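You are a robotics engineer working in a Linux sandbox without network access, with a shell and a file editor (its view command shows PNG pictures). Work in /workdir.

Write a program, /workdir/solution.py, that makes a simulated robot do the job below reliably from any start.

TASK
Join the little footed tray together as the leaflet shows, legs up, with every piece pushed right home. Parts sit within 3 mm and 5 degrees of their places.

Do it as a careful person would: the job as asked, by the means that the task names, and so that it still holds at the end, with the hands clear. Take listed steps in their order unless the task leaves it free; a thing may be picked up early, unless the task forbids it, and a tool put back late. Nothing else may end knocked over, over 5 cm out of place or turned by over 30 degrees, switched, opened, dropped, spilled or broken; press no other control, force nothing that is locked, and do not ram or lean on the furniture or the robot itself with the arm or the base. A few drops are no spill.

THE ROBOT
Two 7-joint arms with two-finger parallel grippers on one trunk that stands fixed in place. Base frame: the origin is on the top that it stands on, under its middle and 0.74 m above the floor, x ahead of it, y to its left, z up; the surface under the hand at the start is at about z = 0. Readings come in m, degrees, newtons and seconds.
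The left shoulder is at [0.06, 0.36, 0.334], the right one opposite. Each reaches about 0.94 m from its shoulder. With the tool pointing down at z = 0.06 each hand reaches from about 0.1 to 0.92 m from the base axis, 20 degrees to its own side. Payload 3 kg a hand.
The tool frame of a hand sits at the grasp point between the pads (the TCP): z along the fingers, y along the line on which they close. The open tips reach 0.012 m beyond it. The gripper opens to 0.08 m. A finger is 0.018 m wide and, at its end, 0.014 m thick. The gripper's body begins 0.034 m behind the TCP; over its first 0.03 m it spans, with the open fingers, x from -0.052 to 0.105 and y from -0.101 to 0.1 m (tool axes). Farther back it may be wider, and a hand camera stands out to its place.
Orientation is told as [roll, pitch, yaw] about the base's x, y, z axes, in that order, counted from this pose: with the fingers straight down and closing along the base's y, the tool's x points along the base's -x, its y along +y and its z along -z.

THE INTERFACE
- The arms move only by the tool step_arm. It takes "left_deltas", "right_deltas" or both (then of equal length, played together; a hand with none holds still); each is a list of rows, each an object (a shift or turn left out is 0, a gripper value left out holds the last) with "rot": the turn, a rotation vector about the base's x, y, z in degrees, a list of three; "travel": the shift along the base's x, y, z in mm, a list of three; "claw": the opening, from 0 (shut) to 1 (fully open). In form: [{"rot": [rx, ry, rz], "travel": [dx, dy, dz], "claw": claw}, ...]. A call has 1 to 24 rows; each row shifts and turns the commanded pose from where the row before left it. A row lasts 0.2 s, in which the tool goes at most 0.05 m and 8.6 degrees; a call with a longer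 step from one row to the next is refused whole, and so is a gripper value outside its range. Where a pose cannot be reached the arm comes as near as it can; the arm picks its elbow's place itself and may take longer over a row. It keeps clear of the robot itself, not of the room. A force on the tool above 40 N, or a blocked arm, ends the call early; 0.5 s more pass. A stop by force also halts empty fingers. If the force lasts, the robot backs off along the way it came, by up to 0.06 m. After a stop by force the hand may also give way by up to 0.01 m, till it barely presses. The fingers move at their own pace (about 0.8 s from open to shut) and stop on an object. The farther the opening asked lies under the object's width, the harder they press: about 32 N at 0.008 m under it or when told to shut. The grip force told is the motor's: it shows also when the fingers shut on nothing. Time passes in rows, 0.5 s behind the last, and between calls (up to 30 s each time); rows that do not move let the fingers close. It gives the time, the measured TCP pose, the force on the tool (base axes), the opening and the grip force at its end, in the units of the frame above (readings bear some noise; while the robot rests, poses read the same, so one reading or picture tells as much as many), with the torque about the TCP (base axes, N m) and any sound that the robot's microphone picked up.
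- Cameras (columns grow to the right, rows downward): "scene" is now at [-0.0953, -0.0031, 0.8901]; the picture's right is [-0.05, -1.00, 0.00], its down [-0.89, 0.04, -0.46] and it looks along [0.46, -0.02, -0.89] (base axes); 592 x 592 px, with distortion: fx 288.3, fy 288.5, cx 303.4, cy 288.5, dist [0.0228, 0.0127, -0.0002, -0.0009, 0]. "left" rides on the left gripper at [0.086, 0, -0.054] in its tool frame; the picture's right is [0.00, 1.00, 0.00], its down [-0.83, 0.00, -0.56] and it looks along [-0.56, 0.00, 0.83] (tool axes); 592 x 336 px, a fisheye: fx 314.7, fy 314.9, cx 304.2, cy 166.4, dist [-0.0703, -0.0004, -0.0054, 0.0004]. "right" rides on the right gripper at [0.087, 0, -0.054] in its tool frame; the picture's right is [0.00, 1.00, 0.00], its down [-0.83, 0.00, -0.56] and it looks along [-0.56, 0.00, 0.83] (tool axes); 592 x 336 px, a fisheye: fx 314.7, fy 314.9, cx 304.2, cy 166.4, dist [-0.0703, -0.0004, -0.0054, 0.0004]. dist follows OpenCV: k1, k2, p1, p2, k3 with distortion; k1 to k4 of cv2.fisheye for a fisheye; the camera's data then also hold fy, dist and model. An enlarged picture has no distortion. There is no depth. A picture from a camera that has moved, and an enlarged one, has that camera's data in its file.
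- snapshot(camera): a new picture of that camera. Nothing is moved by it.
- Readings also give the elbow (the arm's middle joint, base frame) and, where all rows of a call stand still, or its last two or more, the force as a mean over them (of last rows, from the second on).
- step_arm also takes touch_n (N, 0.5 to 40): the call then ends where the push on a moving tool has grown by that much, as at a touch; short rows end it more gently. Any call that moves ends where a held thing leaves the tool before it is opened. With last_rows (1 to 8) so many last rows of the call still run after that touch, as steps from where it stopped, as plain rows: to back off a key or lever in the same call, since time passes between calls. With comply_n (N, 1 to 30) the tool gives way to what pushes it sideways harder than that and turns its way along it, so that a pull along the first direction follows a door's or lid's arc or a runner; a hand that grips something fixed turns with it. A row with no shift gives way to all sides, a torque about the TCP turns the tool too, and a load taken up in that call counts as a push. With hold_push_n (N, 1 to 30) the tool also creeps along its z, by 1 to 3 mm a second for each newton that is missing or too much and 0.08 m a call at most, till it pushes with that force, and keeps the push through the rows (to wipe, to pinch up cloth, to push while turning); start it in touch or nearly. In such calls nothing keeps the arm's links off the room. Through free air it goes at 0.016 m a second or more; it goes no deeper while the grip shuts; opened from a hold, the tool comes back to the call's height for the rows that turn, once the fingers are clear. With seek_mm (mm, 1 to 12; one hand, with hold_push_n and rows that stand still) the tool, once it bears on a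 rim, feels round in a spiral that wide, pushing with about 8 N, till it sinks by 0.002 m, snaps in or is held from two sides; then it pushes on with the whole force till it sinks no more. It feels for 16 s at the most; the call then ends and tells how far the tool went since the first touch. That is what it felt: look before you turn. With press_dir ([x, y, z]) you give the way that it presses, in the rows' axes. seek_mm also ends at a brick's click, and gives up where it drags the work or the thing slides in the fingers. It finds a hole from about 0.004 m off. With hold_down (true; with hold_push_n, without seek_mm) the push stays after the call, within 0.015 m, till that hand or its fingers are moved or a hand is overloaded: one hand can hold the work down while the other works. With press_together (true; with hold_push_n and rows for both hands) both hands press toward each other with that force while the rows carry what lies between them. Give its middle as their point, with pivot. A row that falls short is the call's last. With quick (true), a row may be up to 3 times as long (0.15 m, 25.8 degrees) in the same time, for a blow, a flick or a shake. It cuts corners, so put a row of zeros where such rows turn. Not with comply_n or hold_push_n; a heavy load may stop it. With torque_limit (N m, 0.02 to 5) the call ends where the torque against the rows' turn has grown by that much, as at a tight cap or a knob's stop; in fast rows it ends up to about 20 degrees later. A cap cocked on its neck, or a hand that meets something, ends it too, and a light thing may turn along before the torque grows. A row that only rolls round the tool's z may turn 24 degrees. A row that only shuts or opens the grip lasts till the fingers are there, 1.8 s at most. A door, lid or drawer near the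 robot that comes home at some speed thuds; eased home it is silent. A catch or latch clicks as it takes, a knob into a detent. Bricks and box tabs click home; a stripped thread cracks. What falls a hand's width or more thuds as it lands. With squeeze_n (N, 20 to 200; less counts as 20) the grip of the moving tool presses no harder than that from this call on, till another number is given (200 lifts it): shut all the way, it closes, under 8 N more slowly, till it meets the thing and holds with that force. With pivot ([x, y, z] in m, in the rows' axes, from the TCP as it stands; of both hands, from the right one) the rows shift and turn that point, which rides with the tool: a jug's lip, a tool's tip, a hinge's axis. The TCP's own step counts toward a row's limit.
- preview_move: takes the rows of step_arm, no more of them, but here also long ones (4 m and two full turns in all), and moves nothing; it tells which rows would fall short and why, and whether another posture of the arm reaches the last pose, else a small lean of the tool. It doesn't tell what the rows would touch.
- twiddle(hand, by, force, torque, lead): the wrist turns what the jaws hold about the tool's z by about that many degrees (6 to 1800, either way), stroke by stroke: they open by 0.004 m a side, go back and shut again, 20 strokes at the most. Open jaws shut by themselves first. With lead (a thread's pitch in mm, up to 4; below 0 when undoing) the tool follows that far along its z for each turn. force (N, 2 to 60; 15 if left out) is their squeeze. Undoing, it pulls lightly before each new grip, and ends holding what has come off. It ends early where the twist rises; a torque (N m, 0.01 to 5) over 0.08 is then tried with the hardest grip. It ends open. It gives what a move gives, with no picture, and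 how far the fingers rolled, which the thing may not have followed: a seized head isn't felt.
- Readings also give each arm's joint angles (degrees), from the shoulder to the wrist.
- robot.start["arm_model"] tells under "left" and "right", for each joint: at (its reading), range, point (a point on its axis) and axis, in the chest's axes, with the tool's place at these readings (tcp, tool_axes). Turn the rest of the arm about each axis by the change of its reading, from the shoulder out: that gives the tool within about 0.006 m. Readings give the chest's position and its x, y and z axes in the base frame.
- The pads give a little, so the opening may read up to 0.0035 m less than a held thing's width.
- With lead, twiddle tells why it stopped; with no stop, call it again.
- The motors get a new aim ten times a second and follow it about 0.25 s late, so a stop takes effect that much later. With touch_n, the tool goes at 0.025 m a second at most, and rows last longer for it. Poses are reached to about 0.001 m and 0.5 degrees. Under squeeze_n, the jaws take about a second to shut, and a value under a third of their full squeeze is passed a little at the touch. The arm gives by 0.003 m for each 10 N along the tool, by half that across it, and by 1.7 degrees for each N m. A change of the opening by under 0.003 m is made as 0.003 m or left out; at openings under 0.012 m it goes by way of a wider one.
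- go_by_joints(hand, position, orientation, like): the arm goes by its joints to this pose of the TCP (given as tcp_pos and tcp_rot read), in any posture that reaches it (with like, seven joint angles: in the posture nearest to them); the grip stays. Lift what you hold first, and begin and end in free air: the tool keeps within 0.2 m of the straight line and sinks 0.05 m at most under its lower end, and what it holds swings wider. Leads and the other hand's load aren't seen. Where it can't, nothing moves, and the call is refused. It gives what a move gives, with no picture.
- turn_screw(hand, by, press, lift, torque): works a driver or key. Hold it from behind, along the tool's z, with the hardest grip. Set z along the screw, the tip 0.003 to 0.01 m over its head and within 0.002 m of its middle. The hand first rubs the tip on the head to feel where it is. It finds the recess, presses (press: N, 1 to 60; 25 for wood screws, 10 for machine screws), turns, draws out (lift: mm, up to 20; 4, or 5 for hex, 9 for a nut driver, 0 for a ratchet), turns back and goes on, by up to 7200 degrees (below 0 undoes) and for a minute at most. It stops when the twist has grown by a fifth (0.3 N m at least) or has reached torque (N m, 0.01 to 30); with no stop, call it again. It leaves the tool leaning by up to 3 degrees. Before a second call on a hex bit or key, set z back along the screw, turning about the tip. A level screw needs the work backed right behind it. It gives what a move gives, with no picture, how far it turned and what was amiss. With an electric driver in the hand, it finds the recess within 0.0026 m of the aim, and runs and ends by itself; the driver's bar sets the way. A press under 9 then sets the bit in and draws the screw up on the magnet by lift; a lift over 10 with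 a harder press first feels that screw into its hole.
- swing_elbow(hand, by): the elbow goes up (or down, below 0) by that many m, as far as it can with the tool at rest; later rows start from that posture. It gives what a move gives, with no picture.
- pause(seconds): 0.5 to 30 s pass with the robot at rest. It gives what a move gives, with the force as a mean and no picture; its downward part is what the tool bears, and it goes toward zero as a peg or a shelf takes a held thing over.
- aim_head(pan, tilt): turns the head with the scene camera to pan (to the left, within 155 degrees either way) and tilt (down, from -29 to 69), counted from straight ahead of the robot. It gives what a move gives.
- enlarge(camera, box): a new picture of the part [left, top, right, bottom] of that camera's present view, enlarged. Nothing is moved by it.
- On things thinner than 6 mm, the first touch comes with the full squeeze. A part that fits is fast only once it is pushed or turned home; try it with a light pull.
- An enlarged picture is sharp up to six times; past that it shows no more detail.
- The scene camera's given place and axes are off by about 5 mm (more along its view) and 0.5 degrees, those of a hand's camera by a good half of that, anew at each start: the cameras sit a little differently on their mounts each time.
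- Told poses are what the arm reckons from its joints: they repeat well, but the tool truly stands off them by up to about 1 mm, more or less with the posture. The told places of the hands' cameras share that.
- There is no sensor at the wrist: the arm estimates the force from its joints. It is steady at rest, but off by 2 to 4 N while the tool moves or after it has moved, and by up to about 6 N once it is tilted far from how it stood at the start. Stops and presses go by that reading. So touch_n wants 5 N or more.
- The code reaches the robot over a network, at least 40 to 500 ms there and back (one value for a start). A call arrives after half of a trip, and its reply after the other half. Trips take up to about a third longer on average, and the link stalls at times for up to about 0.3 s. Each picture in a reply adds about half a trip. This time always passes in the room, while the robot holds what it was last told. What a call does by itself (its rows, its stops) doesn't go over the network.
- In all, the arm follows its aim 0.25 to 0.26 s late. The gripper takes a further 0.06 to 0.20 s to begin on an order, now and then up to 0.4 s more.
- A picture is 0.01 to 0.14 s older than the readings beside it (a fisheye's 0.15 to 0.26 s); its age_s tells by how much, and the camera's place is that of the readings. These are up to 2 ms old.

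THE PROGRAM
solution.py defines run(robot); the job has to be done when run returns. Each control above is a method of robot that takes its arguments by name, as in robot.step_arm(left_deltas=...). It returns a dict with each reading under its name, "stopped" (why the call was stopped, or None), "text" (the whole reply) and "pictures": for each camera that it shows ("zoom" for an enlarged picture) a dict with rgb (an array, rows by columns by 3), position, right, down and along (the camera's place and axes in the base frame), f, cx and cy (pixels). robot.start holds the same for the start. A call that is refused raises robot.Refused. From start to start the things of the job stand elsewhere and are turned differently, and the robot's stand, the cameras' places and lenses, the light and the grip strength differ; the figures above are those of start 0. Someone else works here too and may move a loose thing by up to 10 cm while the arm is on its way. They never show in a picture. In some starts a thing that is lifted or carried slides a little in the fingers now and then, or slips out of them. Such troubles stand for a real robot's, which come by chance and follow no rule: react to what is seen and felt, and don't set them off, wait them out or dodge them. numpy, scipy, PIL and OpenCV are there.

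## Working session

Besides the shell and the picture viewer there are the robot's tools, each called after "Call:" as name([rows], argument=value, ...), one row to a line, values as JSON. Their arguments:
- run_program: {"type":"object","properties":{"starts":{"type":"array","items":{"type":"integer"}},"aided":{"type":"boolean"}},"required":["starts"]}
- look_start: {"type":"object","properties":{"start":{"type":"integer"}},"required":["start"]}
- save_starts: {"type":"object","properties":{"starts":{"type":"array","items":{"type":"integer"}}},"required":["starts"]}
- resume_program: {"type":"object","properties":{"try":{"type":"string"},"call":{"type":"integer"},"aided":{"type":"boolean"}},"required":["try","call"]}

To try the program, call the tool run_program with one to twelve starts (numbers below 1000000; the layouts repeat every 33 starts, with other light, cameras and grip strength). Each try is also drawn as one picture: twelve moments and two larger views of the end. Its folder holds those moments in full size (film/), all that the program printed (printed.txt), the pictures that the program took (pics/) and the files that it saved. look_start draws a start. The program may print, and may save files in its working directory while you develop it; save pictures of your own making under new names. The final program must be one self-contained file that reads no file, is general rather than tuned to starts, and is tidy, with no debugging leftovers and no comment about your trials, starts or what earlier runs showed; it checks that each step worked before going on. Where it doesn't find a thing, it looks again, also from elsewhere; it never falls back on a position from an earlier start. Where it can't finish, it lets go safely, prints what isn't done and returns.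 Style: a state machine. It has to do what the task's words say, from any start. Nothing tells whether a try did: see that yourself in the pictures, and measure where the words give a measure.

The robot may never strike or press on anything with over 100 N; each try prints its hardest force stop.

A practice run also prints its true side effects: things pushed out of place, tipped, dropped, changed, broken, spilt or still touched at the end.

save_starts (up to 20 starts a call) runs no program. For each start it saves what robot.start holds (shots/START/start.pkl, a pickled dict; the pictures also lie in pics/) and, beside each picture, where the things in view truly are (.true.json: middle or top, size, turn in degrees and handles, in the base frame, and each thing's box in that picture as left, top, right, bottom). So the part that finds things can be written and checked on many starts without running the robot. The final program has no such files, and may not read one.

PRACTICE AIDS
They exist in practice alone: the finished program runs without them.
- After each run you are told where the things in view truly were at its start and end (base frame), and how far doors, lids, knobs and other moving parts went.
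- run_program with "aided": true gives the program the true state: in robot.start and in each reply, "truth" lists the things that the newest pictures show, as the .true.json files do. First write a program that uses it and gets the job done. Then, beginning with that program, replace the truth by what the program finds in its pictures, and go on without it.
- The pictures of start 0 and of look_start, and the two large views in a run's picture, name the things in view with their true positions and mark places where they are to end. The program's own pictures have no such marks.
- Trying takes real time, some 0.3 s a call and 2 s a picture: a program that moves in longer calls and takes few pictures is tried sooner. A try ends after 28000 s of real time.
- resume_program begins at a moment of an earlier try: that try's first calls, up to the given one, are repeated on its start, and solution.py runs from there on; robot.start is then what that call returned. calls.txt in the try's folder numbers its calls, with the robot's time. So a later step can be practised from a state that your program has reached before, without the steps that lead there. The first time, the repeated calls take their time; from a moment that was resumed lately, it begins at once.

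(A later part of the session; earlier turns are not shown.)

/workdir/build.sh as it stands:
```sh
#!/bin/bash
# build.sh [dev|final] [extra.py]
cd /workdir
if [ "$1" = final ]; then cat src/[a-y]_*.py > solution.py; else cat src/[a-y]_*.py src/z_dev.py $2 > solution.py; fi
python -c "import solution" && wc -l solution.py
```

Call:
run_program(starts=[100,101,102,103,104,105,106,107,108,109,123])

```text
start 100: the program ran to its end; ended at 752 s after 463 calls; force stops 0; side effects: none; picture: runs/031_start100/film.png
truly, at the start (base frame, m): footed tray panel middle [0.614, 0.039, 0.01], turned -102.0 degrees; square leg middle [0.581, -0.165, 0.07], turned 90.0 degrees; square leg middle [0.564, 0.251, 0.07], turned 93.0 degrees; square leg middle [0.582, -0.365, 0.07], turned 90.0 degrees; square leg middle [0.553, 0.451, 0.07], turned 93.0 degrees; long apron middle [0.635, -0.265, 0.028], turned 90.0 degrees; short apron middle [0.692, -0.265, 0.028], turned 90.0 degrees; long stretcher middle [0.525, -0.265, 0.022], turned 90.0 degrees; foot runner middle [0.426, -0.263, 0.013], turned 82.0 degrees; long apron middle [0.612, 0.354, 0.028], turned 93.0 degrees; short apron middle [0.669, 0.357, 0.028], turned 93.0 degrees; long stretcher middle [0.502, 0.348, 0.022], turned 93.0 degrees; foot runner middle [0.436, 0.465, 0.016], turned -75.0 degrees; second footed tray board middle [0.557, 0.351, 0.009], turned 93.0 degrees; first footed tray board middle [0.58, -0.265, 0.009], turned 90.0 degrees; footed tray leaflet middle [0.259, -0.026, 0.133], turned 87.0 degrees
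truly, at the end (base frame, m): footed tray panel middle [0.614, 0.039, 0.01], turned -102.0 degrees; square leg middle [0.525, -0.048, 0.072], turned 78.0 degrees; square leg middle [0.704, 0.125, 0.072], turned 78.0 degrees; square leg middle [0.662, -0.076, 0.072], turned 78.0 degrees; square leg middle [0.567, 0.154, 0.072], turned 78.0 degrees; long apron middle [0.546, 0.053, 0.032], turned 78.0 degrees; short apron middle [0.593, -0.062, 0.032], turned -12.0 degrees; long stretcher middle [0.683, 0.025, 0.081], turned 78.0 degrees; foot runner middle [0.593, -0.062, 0.127], turned 168.0 degrees; long apron middle [0.683, 0.024, 0.032], turned 78.0 degrees; short apron middle [0.635, 0.139, 0.032], turned 168.0 degrees; long stretcher middle [0.546, 0.053, 0.081], turned 78.0 degrees; foot runner middle [0.635, 0.139, 0.127], turned -12.0 degrees
Joined a long apron.
Joined a long apron.
Joined a short apron.
Joined a short apron.
Joined a leg.
Joined a leg.
Joined a leg.
Joined a leg.
Joined a stretcher.
Joined a stretcher.
Joined a foot runner.
Joined a foot runner.
The tray is joined.

start 101: the program ran to its end; ended at 858 s after 476 calls; force stops 0; side effects: none; picture: runs/031_start101/film.png
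truly, at the start (base frame, m): footed tray panel middle [0.531, 0.026, 0.01], turned 7.0 degrees; square leg middle [0.569, -0.151, 0.07], turned 92.0 degrees; square leg middle [0.574, 0.212, 0.07], turned 96.0 degrees; square leg middle [0.577, -0.35, 0.07], turned 92.0 degrees; square leg middle [0.555, 0.411, 0.07], turned 96.0 degrees; long apron middle [0.626, -0.248, 0.028], turned 92.0 degrees; short apron middle [0.683, -0.246, 0.028], turned 92.0 degrees; long stretcher middle [0.516, -0.253, 0.022], turned 92.0 degrees; foot runner middle [0.455, -0.255, 0.023], turned 92.0 degrees; long apron middle [0.617, 0.317, 0.028], turned 96.0 degrees; short apron middle [0.674, 0.322, 0.028], turned 96.0 degrees; long stretcher middle [0.508, 0.306, 0.022], turned 96.0 degrees; foot runner middle [0.411, 0.268, 0.011], turned -85.0 degrees; second footed tray board middle [0.562, 0.311, 0.009], turned 96.0 degrees; first footed tray board middle [0.571, -0.251, 0.009], turned 92.0 degrees; footed tray leaflet middle [0.24, 0.131, 0.133], turned 95.0 degrees
truly, at the end (base frame, m): footed tray panel middle [0.531, 0.026, 0.01], turned 7.0 degrees; square leg middle [0.642, -0.031, 0.072], turned 97.0 degrees; square leg middle [0.42, 0.082, 0.072], turned 97.0 degrees; square leg middle [0.438, -0.056, 0.072], turned 97.0 degrees; square leg middle [0.625, 0.108, 0.072], turned 97.0 degrees; long apron middle [0.522, 0.095, 0.032], turned 7.0 degrees; short apron middle [0.429, 0.013, 0.032], turned 97.0 degrees; long stretcher middle [0.54, -0.044, 0.081], turned 7.0 degrees; foot runner middle [0.429, 0.013, 0.127], turned 97.0 degrees; long apron middle [0.539, -0.044, 0.032], turned -173.0 degrees; short apron middle [0.633, 0.038, 0.032], turned 97.0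 degrees; long stretcher middle [0.523, 0.095, 0.081], turned -173.0 degrees; foot runner middle [0.633, 0.039, 0.127], turned -83.0 degrees
Joined a long apron.
Joined a long apron.
Joined a short apron.
Joined a short apron.
Joined a leg.
Joined a leg.
Joined a leg.
Joined a leg.
Joined a stretcher.
Joined a stretcher.
Joined a foot runner.
Joined a foot runner.
The tray is joined.

start 102: the program ran to its end; ended at 865 s after 520 calls; force stops 0; side effects: none; picture: runs/031_start102/film.png
truly, at the start (base frame, m): footed tray panel middle [0.539, -0.009, 0.01], turned 92.0 degrees; square leg middle [0.533, -0.238, 0.07], turned 87.0 degrees; square leg middle [0.509, 0.198, 0.07], turned 92.0 degrees; square leg middle [0.525, -0.438, 0.07], turned 87.0 degrees; square leg middle [0.503, 0.398, 0.07], turned 92.0 degrees; long apron middle [0.582, -0.34, 0.028], turned 87.0 degrees; short apron middle [0.639, -0.342, 0.028], turned 87.0 degrees; long stretcher middle [0.472, -0.335, 0.022], turned 87.0 degrees; foot runner middle [0.405, -0.442, 0.018], turned -79.0 degrees; long apron middle [0.559, 0.3, 0.028], turned 92.0 degrees; short apron middle [0.616, 0.301, 0.028], turned 92.0 degrees; long stretcher middle [0.449, 0.297, 0.022], turned 92.0 degrees; foot runner middle [0.388, 0.295, 0.023], turned 92.0 degrees; second footed tray board middle [0.504, 0.298, 0.009], turned 92.0 degrees; first footed tray board middle [0.527, -0.338, 0.009], turned 87.0 degrees; footed tray leaflet middle [0.192, -0.039, 0.133], turned 89.0 degrees
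truly, at the end (base frame, m): footed tray panel middle [0.539, -0.009, 0.01], turned 92.0 degrees; square leg middle [0.613, -0.11, 0.072], turned 92.0 degrees; square leg middle [0.606, 0.096, 0.072], turned 92.0 degrees; square leg middle [0.473, -0.114, 0.072], turned -178.0 degrees; square leg middle [0.467, 0.092, 0.072], turned 92.0 degrees; long apron middle [0.61, -0.007, 0.032], turned 92.0 degrees; short apron middle [0.536, 0.094, 0.032], turned -178.0 degrees; long stretcher middle [0.609, -0.007, 0.081], turned 92.0 degrees; foot runner middle [0.543, -0.112, 0.127], turned -178.0 degrees; long apron middle [0.47, -0.011, 0.032], turned 92.0 degrees; short apron middle [0.543, -0.112, 0.032], turned 2.0 degrees; long stretcher middle [0.47, -0.011, 0.081], turned 92.0 degrees; foot runner middle [0.537, 0.094, 0.127], turned 2.0 degrees
Joined a long apron.
Joined a long apron.
Joined a short apron.
Joined a short apron.
Joined a leg.
Joined a leg.
Joined a leg.
Setback: the right arm was stopped: stopped in row 6 (right hand): the held thing left the tool; the commanded pose is now the measured one.
Joined a leg.
Joined a stretcher.
Joined a stretcher.
Joined a foot runner.
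Joined a foot runner.
The tray is joined.

start 103: the program ran to its end; ended at 1429 s after 756 calls; force stops 0; side effects: none; picture: runs/031_start103/film.png
truly, at the start (base frame, m): footed tray panel middle [0.536, 0.058, 0.01], turned -174.0 degrees; square leg middle [0.568, -0.12, 0.07], turned 91.0 degrees; square leg middle [0.557, 0.288, 0.07], turned 83.0 degrees; square leg middle [0.573, -0.319, 0.07], turned 91.0 degrees; square leg middle [0.581, 0.487, 0.07], turned 83.0 degrees; long apron middle [0.624, -0.218, 0.028], turned 91.0 degrees; short apron middle [0.681, -0.217, 0.028], turned 91.0 degrees; long stretcher middle [0.514, -0.221, 0.022], turned 91.0 degrees; foot runner middle [0.419, -0.186, 0.016], turned -69.0 degrees; long apron middle [0.621, 0.381, 0.028], turned 83.0 degrees; short apron middle [0.678, 0.375, 0.028], turned 83.0 degrees; long stretcher middle [0.512, 0.395, 0.022], turned 83.0 degrees; foot runner middle [0.436, 0.437, 0.019], turned -97.0 degrees; first footed tray board middle [0.569, -0.22, 0.009], turned 91.0 degrees; second footed tray board middle [0.567, 0.388, 0.009], turned 83.0 degrees; footed tray leaflet middle [0.223, 0.078, 0.133], turned 98.0 degrees
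truly, at the end (base frame, m): footed tray panel middle [0.536, 0.058, 0.01], turned -174.0 degrees; square leg middle [0.645, -0.001, 0.072], turned 96.0 degrees; square leg middle [0.426, 0.117, 0.072], turned 96.0 degrees; square leg middle [0.44, -0.021, 0.072], turned 96.0 degrees; square leg middle [0.631, 0.138, 0.072], turned 96.0 degrees; long apron middle [0.529, 0.128, 0.032], turned -174.0 degrees; short apron middle [0.638, 0.069, 0.032], turned 96.0 degrees; long stretcher middle [0.543, -0.011, 0.081], turned 6.0 degrees; foot runner middle [0.433, 0.048, 0.127], turned -84.0 degrees; long apron middle [0.543, -0.011, 0.032], turned -174.0 degrees; short apron middle [0.433, 0.048, 0.032], turned 96.0 degrees; long stretcher middle [0.529, 0.128, 0.081], turned -174.0 degrees; foot runner middle [0.638, 0.069, 0.127], turned -84.0 degrees
Setback: the right arm was stopped: stopped in row 20 (right hand): the held thing left the tool; the commanded pose is now the measured one.
Joined a long apron.
Joined a long apron.
Joined a short apron.
Joined a short apron.
Joined a leg.
Joined a leg.
Joined a leg.
Joined a leg.
Joined a stretcher.
Joined a stretcher.
Joined a foot runner.
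Joined a foot runner.
The tray is joined.

start 104: the program ran to its end; ended at 835 s after 507 calls; force stops 0; side effects: none; picture: runs/031_start104/film.png
truly, at the start (base frame, m): footed tray panel middle [0.51, 0.01, 0.01], turned -1.0 degrees; square leg middle [0.576, -0.182, 0.07], turned 91.0 degrees; square leg middle [0.573, 0.25, 0.07], turned 90.0 degrees; square leg middle [0.579, -0.382, 0.07], turned 91.0 degrees; square leg middle [0.574, 0.45, 0.07], turned 90.0 degrees; long apron middle [0.631, -0.281, 0.028], turned 91.0 degrees; short apron middle [0.688, -0.28, 0.028], turned 91.0 degrees; long stretcher middle [0.521, -0.283, 0.022], turned 91.0 degrees; foot runner middle [0.46, -0.283, 0.023], turned 91.0 degrees; long apron middle [0.627, 0.35, 0.028], turned 90.0 degrees; short apron middle [0.684, 0.35, 0.028], turned 90.0 degrees; long stretcher middle [0.517, 0.35, 0.022], turned 90.0 degrees; foot runner middle [0.456, 0.351, 0.023], turned 90.0 degrees; first footed tray board middle [0.576, -0.282, 0.009], turned 91.0 degrees; second footed tray board middle [0.572, 0.35, 0.009], turned 90.0 degrees; footed tray leaflet middle [0.219, 0.068, 0.133], turned 79.0 degrees
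truly, at the end (base frame, m): footed tray panel middle [0.511, 0.01, 0.01], turned -1.0 degrees; square leg middle [0.407, -0.059, 0.072], turned 89.0 degrees; square leg middle [0.615, 0.078, 0.072], turned 89.0 degrees; square leg middle [0.613, -0.061, 0.072], turned 89.0 degrees; square leg middle [0.409, 0.081, 0.072], turned 89.0 degrees; long apron middle [0.51, -0.06, 0.032], turned -1.0 degrees; short apron middle [0.614, 0.009, 0.032], turned 89.0 degrees; long stretcher middle [0.51, -0.06, 0.081], turned -1.0 degrees; foot runner middle [0.614, 0.009, 0.127], turned 89.0 degrees; long apron middle [0.512, 0.08, 0.032], turned 179.0 degrees; short apron middle [0.408, 0.011, 0.032], turned 89.0 degrees; long stretcher middle [0.512, 0.08, 0.081], turned 179.0 degrees; foot runner middle [0.408, 0.011, 0.127], turned 89.0 degrees
Joined a long apron.
Joined a long apron.
Joined a short apron.
Joined a short apron.
Joined a leg.
Joined a leg.
Joined a leg.
Joined a leg.
Joined a stretcher.
Joined a stretcher.
Joined a foot runner.
Joined a foot runner.
The tray is joined.

start 105: the program ran to its end; ended at 3434 s after 1329 calls; force stops 0; side effects: sb short0 on the floor; picture: runs/031_start105/film.png
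truly, at the start (base frame, m): footed tray panel middle [0.52, -0.06, 0.01], turned 90.0 degrees; square leg middle [0.577, -0.27, 0.07], turned 87.0 degrees; square leg middle [0.558, 0.131, 0.07], turned 92.0 degrees; square leg middle [0.567, -0.47, 0.07], turned 87.0 degrees; square leg middle [0.55, 0.331, 0.07], turned 92.0 degrees; long apron middle [0.625, -0.373, 0.028], turned 87.0 degrees; short apron middle [0.682, -0.376, 0.028], turned 87.0 degrees; long stretcher middle [0.515, -0.367, 0.022], turned 87.0 degrees; foot runner middle [0.431, -0.306, 0.015], turned -79.0 degrees; long apron middle [0.607, 0.233, 0.028], turned 92.0 degrees; short apron middle [0.664, 0.235, 0.028], turned 92.0 degrees; long stretcher middle [0.497, 0.229, 0.022], turned 92.0 degrees; foot runner middle [0.396, 0.274, 0.012], turned -93.0 degrees; second footed tray board middle [0.552, 0.231, 0.009], turned 92.0 degrees; first footed tray board middle [0.57, -0.37, 0.009], turned 87.0 degrees; footed tray leaflet middle [0.223, 0.057, 0.133], turned 84.0 degrees
truly, at the end (base frame, m): footed tray panel middle [0.619, 0.097, 0.01], turned 175.0 degrees; square leg middle [0.675, 0.253, 0.045], turned -169.0 degrees; square leg middle [0.478, 0.219, 0.051], turned 179.0 degrees; square leg middle [0.68, 0.163, 0.068], turned 8.0 degrees; square leg middle [0.477, 0.135, 0.065], turned -172.0 degrees; long apron middle [0.625, 0.168, 0.032], turned 175.0 degrees; short apron middle [0.979, 0.271, -0.736], turned -143.0 degrees; long stretcher middle [0.581, 0.212, 0.064], turned -179.0 degrees; foot runner middle [0.667, 0.256, 0.069], turned -82.0 degrees; long apron middle [0.614, 0.027, 0.032], turned 175.0 degrees; short apron middle [0.516, 0.106, 0.032],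 turned -95.0 degrees; long stretcher middle [0.577, 0.158, 0.076], turned -174.0 degrees; foot runner middle [0.577, 0.206, 0.042], turned 89.0 degrees
Joined a long apron.
Joined a long apron.
Joined a short apron.
Joined a short apron.
Joined a leg.
Joined a leg.
Joined a leg.
Setback: the right arm was stopped: stopped in row 4 (right hand): the held thing left the tool; the commanded pose is now the measured one.
Joined a leg.
Joined a stretcher.
Joined a stretcher.
Joined a foot runner.
Setback: the fingers missed the foot runner.
Setback: the right arm fell short.
Setback: the right arm fell short.
Setback: the right arm fell short.
Setback: the right arm fell short.
Setback: the right arm fell short.
Setback: the right arm fell short.
Setback: the right arm fell short.
Setback: the right arm fell short.
Setback: the right arm fell short.
Setback: the right arm fell short.
Setback: the right arm fell short.
Setback: the right arm fell short.
Setback: the right arm fell short.
Setback: the right arm fell short.
Setback: the right arm fell short.
Setback: the right arm fell short.
Setback: the right arm was stopped: stopped in row 24 (right hand): the held thing left the tool; the commanded pose is now the measured one.
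Setback: the stretcher is not where it was.
Not joined: 2 x long apron, 2 x short apron, 4 x leg, 2 x stretcher, 2 x foot runner

start 106: the program ran to its end; ended at 619 s after 515 calls; force stops 0; side effects: none; picture: runs/031_start106/film.png
truly, at the start (base frame, m): footed tray panel middle [0.533, -0.083, 0.01], turned 93.0 degrees; square leg middle [0.556, -0.296, 0.07], turned 90.0 degrees; square leg middle [0.566, 0.135, 0.07], turned 93.0 degrees; square leg middle [0.556, -0.496, 0.07], turned 90.0 degrees; square leg middle [0.557, 0.335, 0.07], turned 93.0 degrees; long apron middle [0.609, -0.396, 0.028], turned 90.0 degrees; short apron middle [0.666, -0.396, 0.028], turned 90.0 degrees; long stretcher middle [0.499, -0.395, 0.022], turned 90.0 degrees; foot runner middle [0.438, -0.395, 0.023], turned 90.0 degrees; long apron middle [0.614, 0.237, 0.028], turned 93.0 degrees; short apron middle [0.671, 0.24, 0.028], turned 93.0 degrees; long stretcher middle [0.505, 0.232, 0.022], turned 93.0 degrees; foot runner middle [0.444, 0.23, 0.023], turned 93.0 degrees; second footed tray board middle [0.559, 0.235, 0.009], turned 93.0 degrees; first footed tray board middle [0.554, -0.396, 0.009], turned 90.0 degrees
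truly, at the end (base frame, m): footed tray panel middle [0.533, -0.083, 0.01], turned 93.0 degrees; square leg middle [0.556, -0.296, 0.07], turned 90.0 degrees; square leg middle [0.566, 0.135, 0.07], turned 93.0 degrees; square leg middle [0.556, -0.496, 0.07], turned 90.0 degrees; square leg middle [0.557, 0.335, 0.07], turned 93.0 degrees; long apron middle [0.463, -0.087, 0.032], turned 93.0 degrees; short apron middle [0.401, -0.078, 0.017], turned 56.0 degrees; long stretcher middle [0.499, -0.395, 0.022], turned 90.0 degrees; foot runner middle [0.438, -0.395, 0.023], turned 90.0 degrees; long apron middle [0.603, -0.079, 0.032], turned 93.0 degrees; short apron middle [0.528, 0.02, 0.032], turned -177.0 degrees; long stretcher middle [0.505, 0.232, 0.022], turned 93.0 degrees; foot runner middle [0.444, 0.23, 0.023], turned 93.0 degrees
Joined a long apron.
Joined a long apron.
Setback: the right arm was stopped: stopped in row 4 (right hand): the held thing left the tool; the commanded pose is now the measured one.
Joined a short apron.
Setback: there is no spot for the short apron.
Setback: there is no spot for the short apron.
Setback: there is no spot for the short apron.
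Setback: there is no spot for the short apron.
Setback: there is no spot for the short apron.
Setback: there is no spot for the short apron.
Setback: there is no spot for the short apron.
Setback: there is no spot for the short apron.
Setback: there is no spot for the short apron.
Setback: there is no spot for the short apron.
Setback: there is no spot for the short apron.
Setback: there is no spot for the short apron.
Setback: there is no spot for the short apron.
Setback: there is no spot for the short apron.
Setback: there is no spot for the short apron.
Setback: there is no spot for the short apron.
Setback: there is no spot for the short apron.
Setback: there is no spot for the short apron.
Setback: there is no spot for the short apron.
Setback: there is no spot for the short apron.
Not joined: 1 x short apron, 4 x leg, 2 x stretcher, 2 x foot runner

start 107: the program ran to its end; ended at 747 s after 461 calls; force stops 0; side effects: none; picture: runs/031_start107/film.png
truly, at the start (base frame, m): footed tray panel middle [0.551, -0.065, 0.01], turned 176.0 degrees; square leg middle [0.59, -0.266, 0.07], turned 88.0 degrees; square leg middle [0.542, 0.126, 0.07], turned 86.0 degrees; square leg middle [0.582, -0.466, 0.07], turned 88.0 degrees; square leg middle [0.557, 0.325, 0.07], turned 86.0 degrees; long apron middle [0.639, -0.368, 0.028], turned 88.0 degrees; short apron middle [0.696, -0.371, 0.028], turned 88.0 degrees; long stretcher middle [0.529, -0.364, 0.022], turned 88.0 degrees; foot runner middle [0.431, -0.425, 0.013], turned 75.0 degrees; long apron middle [0.602, 0.221, 0.028], turned 86.0 degrees; short apron middle [0.659, 0.217, 0.028], turned 86.0 degrees; long stretcher middle [0.492, 0.23, 0.022], turned 86.0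 degrees; foot runner middle [0.431, 0.234, 0.023], turned 86.0 degrees; first footed tray board middle [0.584, -0.366, 0.009], turned 88.0 degrees; second footed tray board middle [0.547, 0.226, 0.009], turned 86.0 degrees
truly, at the end (base frame, m): footed tray panel middle [0.552, -0.065, 0.01], turned 176.0 degrees; square leg middle [0.444, -0.128, 0.072], turned 86.0 degrees; square leg middle [0.659, -0.002, 0.072], turned 86.0 degrees; square leg middle [0.65, -0.142, 0.072], turned 86.0 degrees; square leg middle [0.454, 0.012, 0.072], turned 86.0 degrees; long apron middle [0.547, -0.135, 0.032], turned -4.0 degrees; short apron middle [0.655, -0.072, 0.032], turned 86.0 degrees; long stretcher middle [0.547, -0.135, 0.081], turned -4.0 degrees; foot runner middle [0.449, -0.058, 0.127], turned 86.0 degrees; long apron middle [0.556, 0.004, 0.032], turned 176.0 degrees; short apron middle [0.449, -0.058, 0.032], turned 86.0 degrees; long stretcher middle [0.557, 0.005, 0.081], turned -4.0 degrees; foot runner middle [0.655, -0.072, 0.127], turned 86.0 degrees
Joined a long apron.
Joined a long apron.
Joined a short apron.
Joined a short apron.
Joined a leg.
Joined a leg.
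Joined a leg.
Joined a leg.
Joined a stretcher.
Joined a stretcher.
Joined a foot runner.
Joined a foot runner.
The tray is joined.

start 108: the program ran to its end; ended at 774 s after 467 calls; force stops 0; side effects: none; picture: runs/031_start108/film.png
truly, at the start (base frame, m): footed tray panel middle [0.507, 0.04, 0.01], turned 92.0 degrees; square leg middle [0.581, -0.161, 0.07], turned 85.0 degrees; square leg middle [0.55, 0.235, 0.07], turned 87.0 degrees; square leg middle [0.564, -0.361, 0.07], turned 85.0 degrees; square leg middle [0.559, 0.435, 0.07], turned 87.0 degrees; long apron middle [0.625, -0.265, 0.028], turned 85.0 degrees; short apron middle [0.682, -0.27, 0.028], turned 85.0 degrees; long stretcher middle [0.515, -0.256, 0.022], turned 85.0 degrees; foot runner middle [0.455, -0.251, 0.023], turned 85.0 degrees; long apron middle [0.607, 0.333, 0.028], turned 87.0 degrees; short apron middle [0.664, 0.33, 0.028], turned 87.0 degrees; long stretcher middle [0.497, 0.338, 0.022], turned 87.0 degrees; foot runner middle [0.396, 0.364, 0.007], turned -94.0 degrees; first footed tray board middle [0.57, -0.261, 0.009], turned 85.0 degrees; second footed tray board middle [0.552, 0.335, 0.009], turned 87.0 degrees
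truly, at the end (base frame, m): footed tray panel middle [0.507, 0.04, 0.01], turned 92.0 degrees; square leg middle [0.58, -0.061, 0.072], turned 92.0 degrees; square leg middle [0.435, 0.141, 0.072], turned 92.0 degrees; square leg middle [0.441, -0.065, 0.072], turned 92.0 degrees; square leg middle [0.575, 0.145, 0.072], turned 92.0 degrees; long apron middle [0.437, 0.038, 0.032], turned 92.0 degrees; short apron middle [0.51, -0.063, 0.032], turned 2.0 degrees; long stretcher middle [0.438, 0.038, 0.081], turned 92.0 degrees; foot runner middle [0.51, -0.062, 0.127], turned 2.0 degrees; long apron middle [0.577, 0.042, 0.032], turned 92.0 degrees; short apron middle [0.505, 0.143, 0.032], turned -178.0 degrees; long stretcher middle [0.578, 0.042, 0.081], turned 92.0 degrees; foot runner middle [0.505, 0.143, 0.127], turned 1.0 degrees
Joined a long apron.
Joined a long apron.
Joined a short apron.
Joined a short apron.
Joined a leg.
Joined a leg.
Joined a leg.
Joined a leg.
Joined a stretcher.
Joined a stretcher.
Joined a foot runner.
Joined a foot runner.
The tray is joined.

start 109: the program ran to its end; ended at 818 s after 525 calls; force stops 0; side effects: none; picture: runs/031_start109/film.png
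truly, at the start (base frame, m): footed tray panel middle [0.599, -0.055, 0.01], turned 176.0 degrees; square leg middle [0.546, -0.249, 0.07], turned 99.0 degrees; square leg middle [0.567, 0.146, 0.07], turned 100.0 degrees; square leg middle [0.578, -0.446, 0.07], turned 99.0 degrees; square leg middle [0.531, 0.343, 0.07], turned 100.0 degrees; long apron middle [0.614, -0.339, 0.028], turned 99.0 degrees; short apron middle [0.67, -0.33, 0.028], turned 99.0 degrees; long stretcher middle [0.505, -0.356, 0.022], turned 99.0 degrees; foot runner middle [0.41, -0.391, 0.013], turned -64.0 degrees; long apron middle [0.601, 0.254, 0.028], turned 100.0 degrees; short apron middle [0.657, 0.264, 0.028], turned 100.0 degrees; long stretcher middle [0.493, 0.234, 0.022], turned 100.0 degrees; foot runner middle [0.436, 0.178, 0.023], turned 82.0 degrees; second footed tray board middle [0.547, 0.244, 0.009], turned 100.0 degrees; first footed tray board middle [0.56, -0.348, 0.009], turned 99.0 degrees
truly, at the end (base frame, m): footed tray panel middle [0.599, -0.056, 0.01], turned 176.0 degrees; square leg middle [0.492, -0.119, 0.072], turned 86.0 degrees; square leg middle [0.707, 0.008, 0.072], turned 86.0 degrees; square leg middle [0.698, -0.132, 0.072], turned 86.0 degrees; square leg middle [0.501, 0.021, 0.072], turned 86.0 degrees; long apron middle [0.595, -0.125, 0.032], turned -4.0 degrees; short apron middle [0.702, -0.062, 0.032], turned 86.0 degrees; long stretcher middle [0.595, -0.125, 0.081], turned -4.0 degrees; foot runner middle [0.497, -0.049, 0.127], turned -94.0 degrees; long apron middle [0.604, 0.014, 0.032], turned 176.0 degrees; short apron middle [0.497, -0.049, 0.032], turned 86.0 degrees; long stretcher middle [0.604, 0.015, 0.081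], turned -3.0 degrees; foot runner middle [0.702, -0.062, 0.127], turned 86.0 degrees
Joined a long apron.
Joined a long apron.
Joined a short apron.
Joined a short apron.
Joined a leg.
Joined a leg.
Joined a leg.
Joined a leg.
Joined a stretcher.
Joined a stretcher.
Joined a foot runner.
Joined a foot runner.
The tray is joined.

start 123: the program ran to its end; ended at 1209 s after 645 calls; force stops 0; side effects: none; picture: runs/031_start123/film.png
truly, at the start (base frame, m): footed tray panel middle [0.271, 0.226, 0.01], turned 87.0 degrees; square leg middle [0.268, 0.03, 0.07], turned 91.0 degrees; square leg middle [0.261, 0.45, 0.07], turned 82.0 degrees; square leg middle [0.273, -0.17, 0.07], turned 91.0 degrees; square leg middle [0.288, 0.648, 0.07], turned 82.0 degrees; long apron middle [0.324, -0.069, 0.028], turned 91.0 degrees; short apron middle [0.381, -0.068, 0.028], turned 91.0 degrees; long stretcher middle [0.214, -0.072, 0.022], turned 91.0 degrees; foot runner middle [0.156, -0.193, 0.017], turned -97.0 degrees; long apron middle [0.327, 0.542, 0.028], turned 82.0 degrees; short apron middle [0.384, 0.534, 0.028], turned 82.0 degrees; long stretcher middle [0.218, 0.557, 0.022], turned 82.0 degrees; foot runner middle [0.154, 0.582, 0.023], turned 94.0 degrees; second footed tray board middle [0.273, 0.549, 0.009], turned 82.0 degrees
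truly, at the end (base frame, m): footed tray panel middle [0.271, 0.226, 0.01], turned 87.0 degrees; square leg middle [0.196, 0.127, 0.072], turned 87.0 degrees; square leg middle [0.206, 0.333, 0.072], turned 87.0 degrees; square leg middle [0.336, 0.12, 0.072], turned 87.0 degrees; square leg middle [0.346, 0.326, 0.072], turned 87.0 degrees; long apron middle [0.201, 0.23, 0.032], turned 87.0 degrees; short apron middle [0.276, 0.329, 0.032], turned 177.0 degrees; long stretcher middle [0.201, 0.23, 0.081], turned -93.0 degrees; foot runner middle [0.276, 0.329, 0.127], turned 177.0 degrees; long apron middle [0.34, 0.223, 0.032], turned -93.0 degrees; short apron middle [0.266, 0.123, 0.032], turned -3.0 degrees; long stretcher middle [0.341, 0.223, 0.081], turned 87.0 degrees; foot runner middle [0.266, 0.123, 0.127], turned -3.0 degrees
Joined a long apron.
Joined a long apron.
Joined a short apron.
Joined a short apron.
Joined a leg.
Joined a leg.
Joined a leg.
Joined a leg.
Joined a stretcher.
Joined a stretcher.
Setback: the tray is not where it was.
Setback: the tray is not where it was.
Setback: the tray is not where it was.
Joined a foot runner.
Joined a foot runner.
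The tray is joined.
```

```bash
cd /workdir; ls runs/031_start105 runs/031_start105/film; wc -l runs/031_start105/calls.txt; ls runs/031_start105/pics | wc -l; head -3 runs/031_start105/calls.txt; cat tools/mkresume.py
```

```text
runs/031_start105:
calls.txt
film
film.png
pics
printed.txt
solution.py

runs/031_start105/film:
00_0s.png
01_78s.png
02_165s.png
03_271s.png
04_519s.png
05_800s.png
06_1110s.png
07_1521s.png
08_2147s.png
09_2539s.png
10_2974s.png
11_3434s.png
1329 runs/031_start105/calls.txt
524
1 5.4 s step_arm
2 9.4 s step_arm
3 9.6 s snapshot
# mkresume.py run pic [state] : builds solution.py that goes on from the first call after that picture's state began
exec(open('/workdir/tools/dv.py').read())
import base64,os,re
run,i=sys.argv[1],int(sys.argv[2]); state=sys.argv[3] if len(sys.argv)>3 else 'search'
L=log_of(run); e=L['pics'][i]
start=dict(L['start']); start['pictures']={k:dict(v,rgb=v['rgb'].shape) for k,v in start['pictures'].items()}; start.pop('truth',None)
blob=base64.b64encode(pickle.dumps(dict(start=start,world=e['world'],mounts=e['mounts'],arms=e['arms']))).decode()
open('/tmp/res.py','w').write('''
_MAX=%s
import base64
_S=pickle.loads(base64.b64decode(%r))
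for v in _S['start']['pictures'].values(): v['rgb']=np.zeros(v['rgb'],np.uint8)
_run=run
def run(robot):
    robot.start=_S['start']; _run(robot)
def _setup(A):
    b=A.bench; K={k.name:k for k in LEAFLET_ORDER}
    for name,T,place,lost,loaded in _S['world']:
        if name=='panel': b.panel=Thing(name,PANEL,T.copy())
        elif name=='leaflet': b.leaflet=Thing(name,LEAFLET,T.copy())
        elif name=='board': b.boards.append(Thing(name,BOARD,T.copy()))
        else:
            p=Piece(K[name],T.copy()); p.place=place; p.lost=lost; b.pieces.append(p)
    for m,x in zip([a.mount_error for a in A.rig.arms]+[A.rig.scene_error],_S['mounts']): m[:]=x
    A.rig.call('pause',seconds=0.5)
    for a in A.rig.arms: a.aim=a.pose
    A.focus=(b.lost() or [b.panel])[0].middle; A.survey=A.%s
'''%(os.environ.get('MAX',12),blob,state))
os.system('/workdir/build.sh dev /tmp/res.py')
n=-1
for l in open('/workdir/runs/%s/calls.txt'%run):
    if 'enlarge' in l or 'snapshot' in l:
        n+=1
        if n==i: print(l[:100]); break
```

View /workdir/runs/031_start105/film.png

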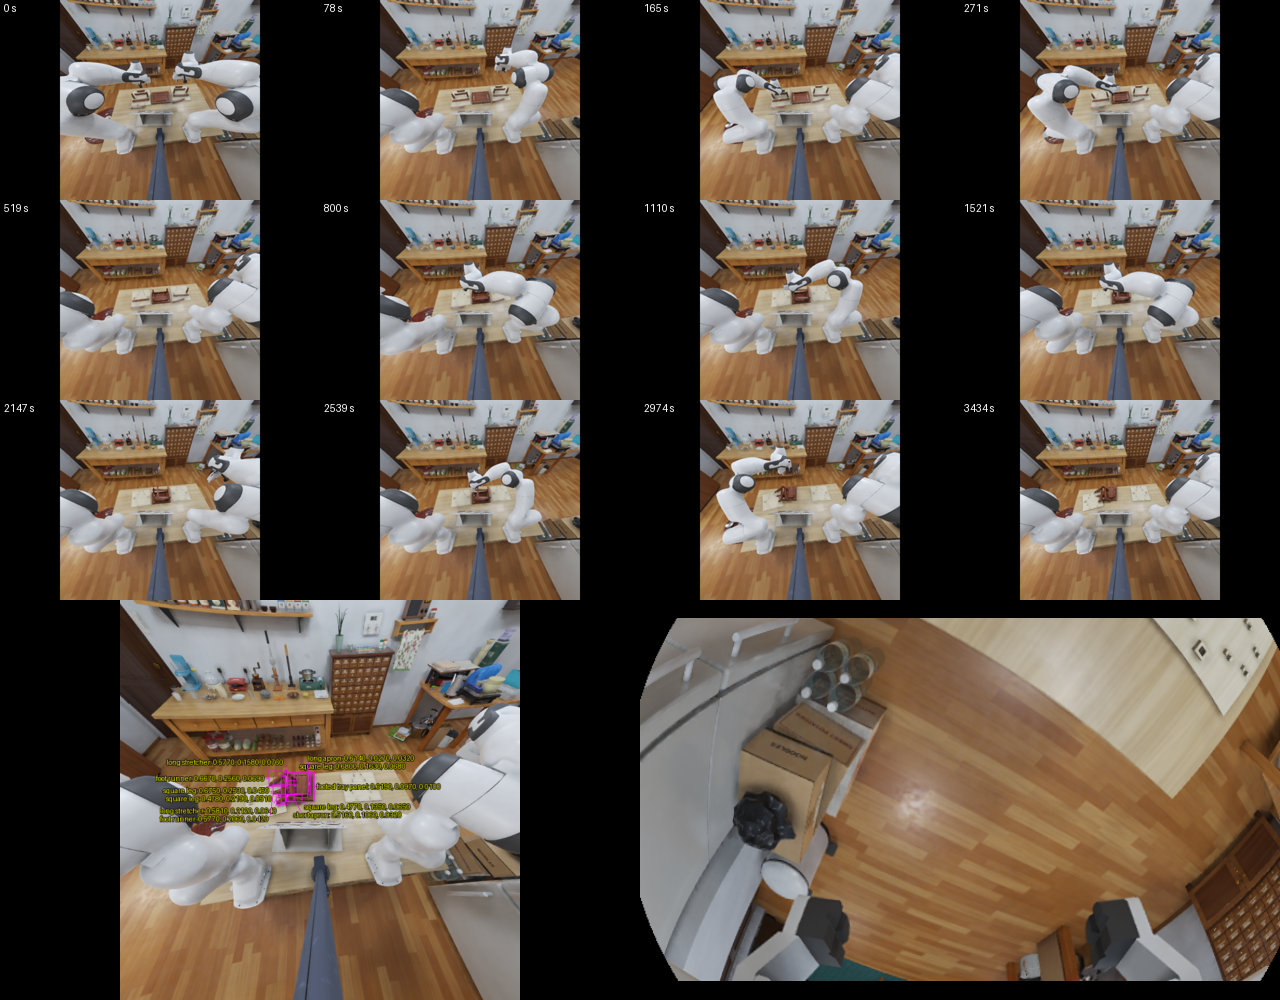

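```bash
cd /workdir && ls && ls runs | tail -20 && wc -l src/*.py && cat build.sh
```

```text
build.sh
cases
collect.py
exp.py
gb.sh
m1.py
m2.py
m3.py
m4.py
m5.py
m6.py
m7.py
pics
runs
shots
solution.py
src
src_v1
src_v2
src_v3
src_v4
src_v5
src_v6
src_v7
start0
t1.py
t10.py
t11.py
t12.py
t13.py
t14.py
t15.py
t16.py
t17.py
t18.py
t19.py
t2.py
t20.py
t21.py
t22.py
t23.py
t3.py
t30.py
t31.py
t32.py
t33.py
t34.py
t35.py
t36.py
t37.py
t4.py
t5.py
t6.py
t7.py
t8.py
t9.py
tools
view
029_start54
029_start56
029_start57
030_start58
030_start59
030_start60
030_start61
030_start62
030_start63
031_start100
031_start101
031_start102
031_start103
031_start104
031_start105
031_start106
031_start107
031_start108
031_start109
031_start123
   294 src/a_geometry.py
   107 src/b_kinds.py
   290 src/c_vision.py
   147 src/d_hunt.py
   264 src/e_arm.py
   432 src/f_plan.py
   518 src/g_states.py
    86 src/z_dev.py
  2138 total
#!/bin/bash
# build.sh [dev|final] [extra.py]
cd /workdir
if [ "$1" = final ]; then cat src/[a-y]_*.py > solution.py; else cat src/[a-y]_*.py src/z_dev.py $2 > solution.py; fi
python -c "import solution" && wc -l solution.py
```

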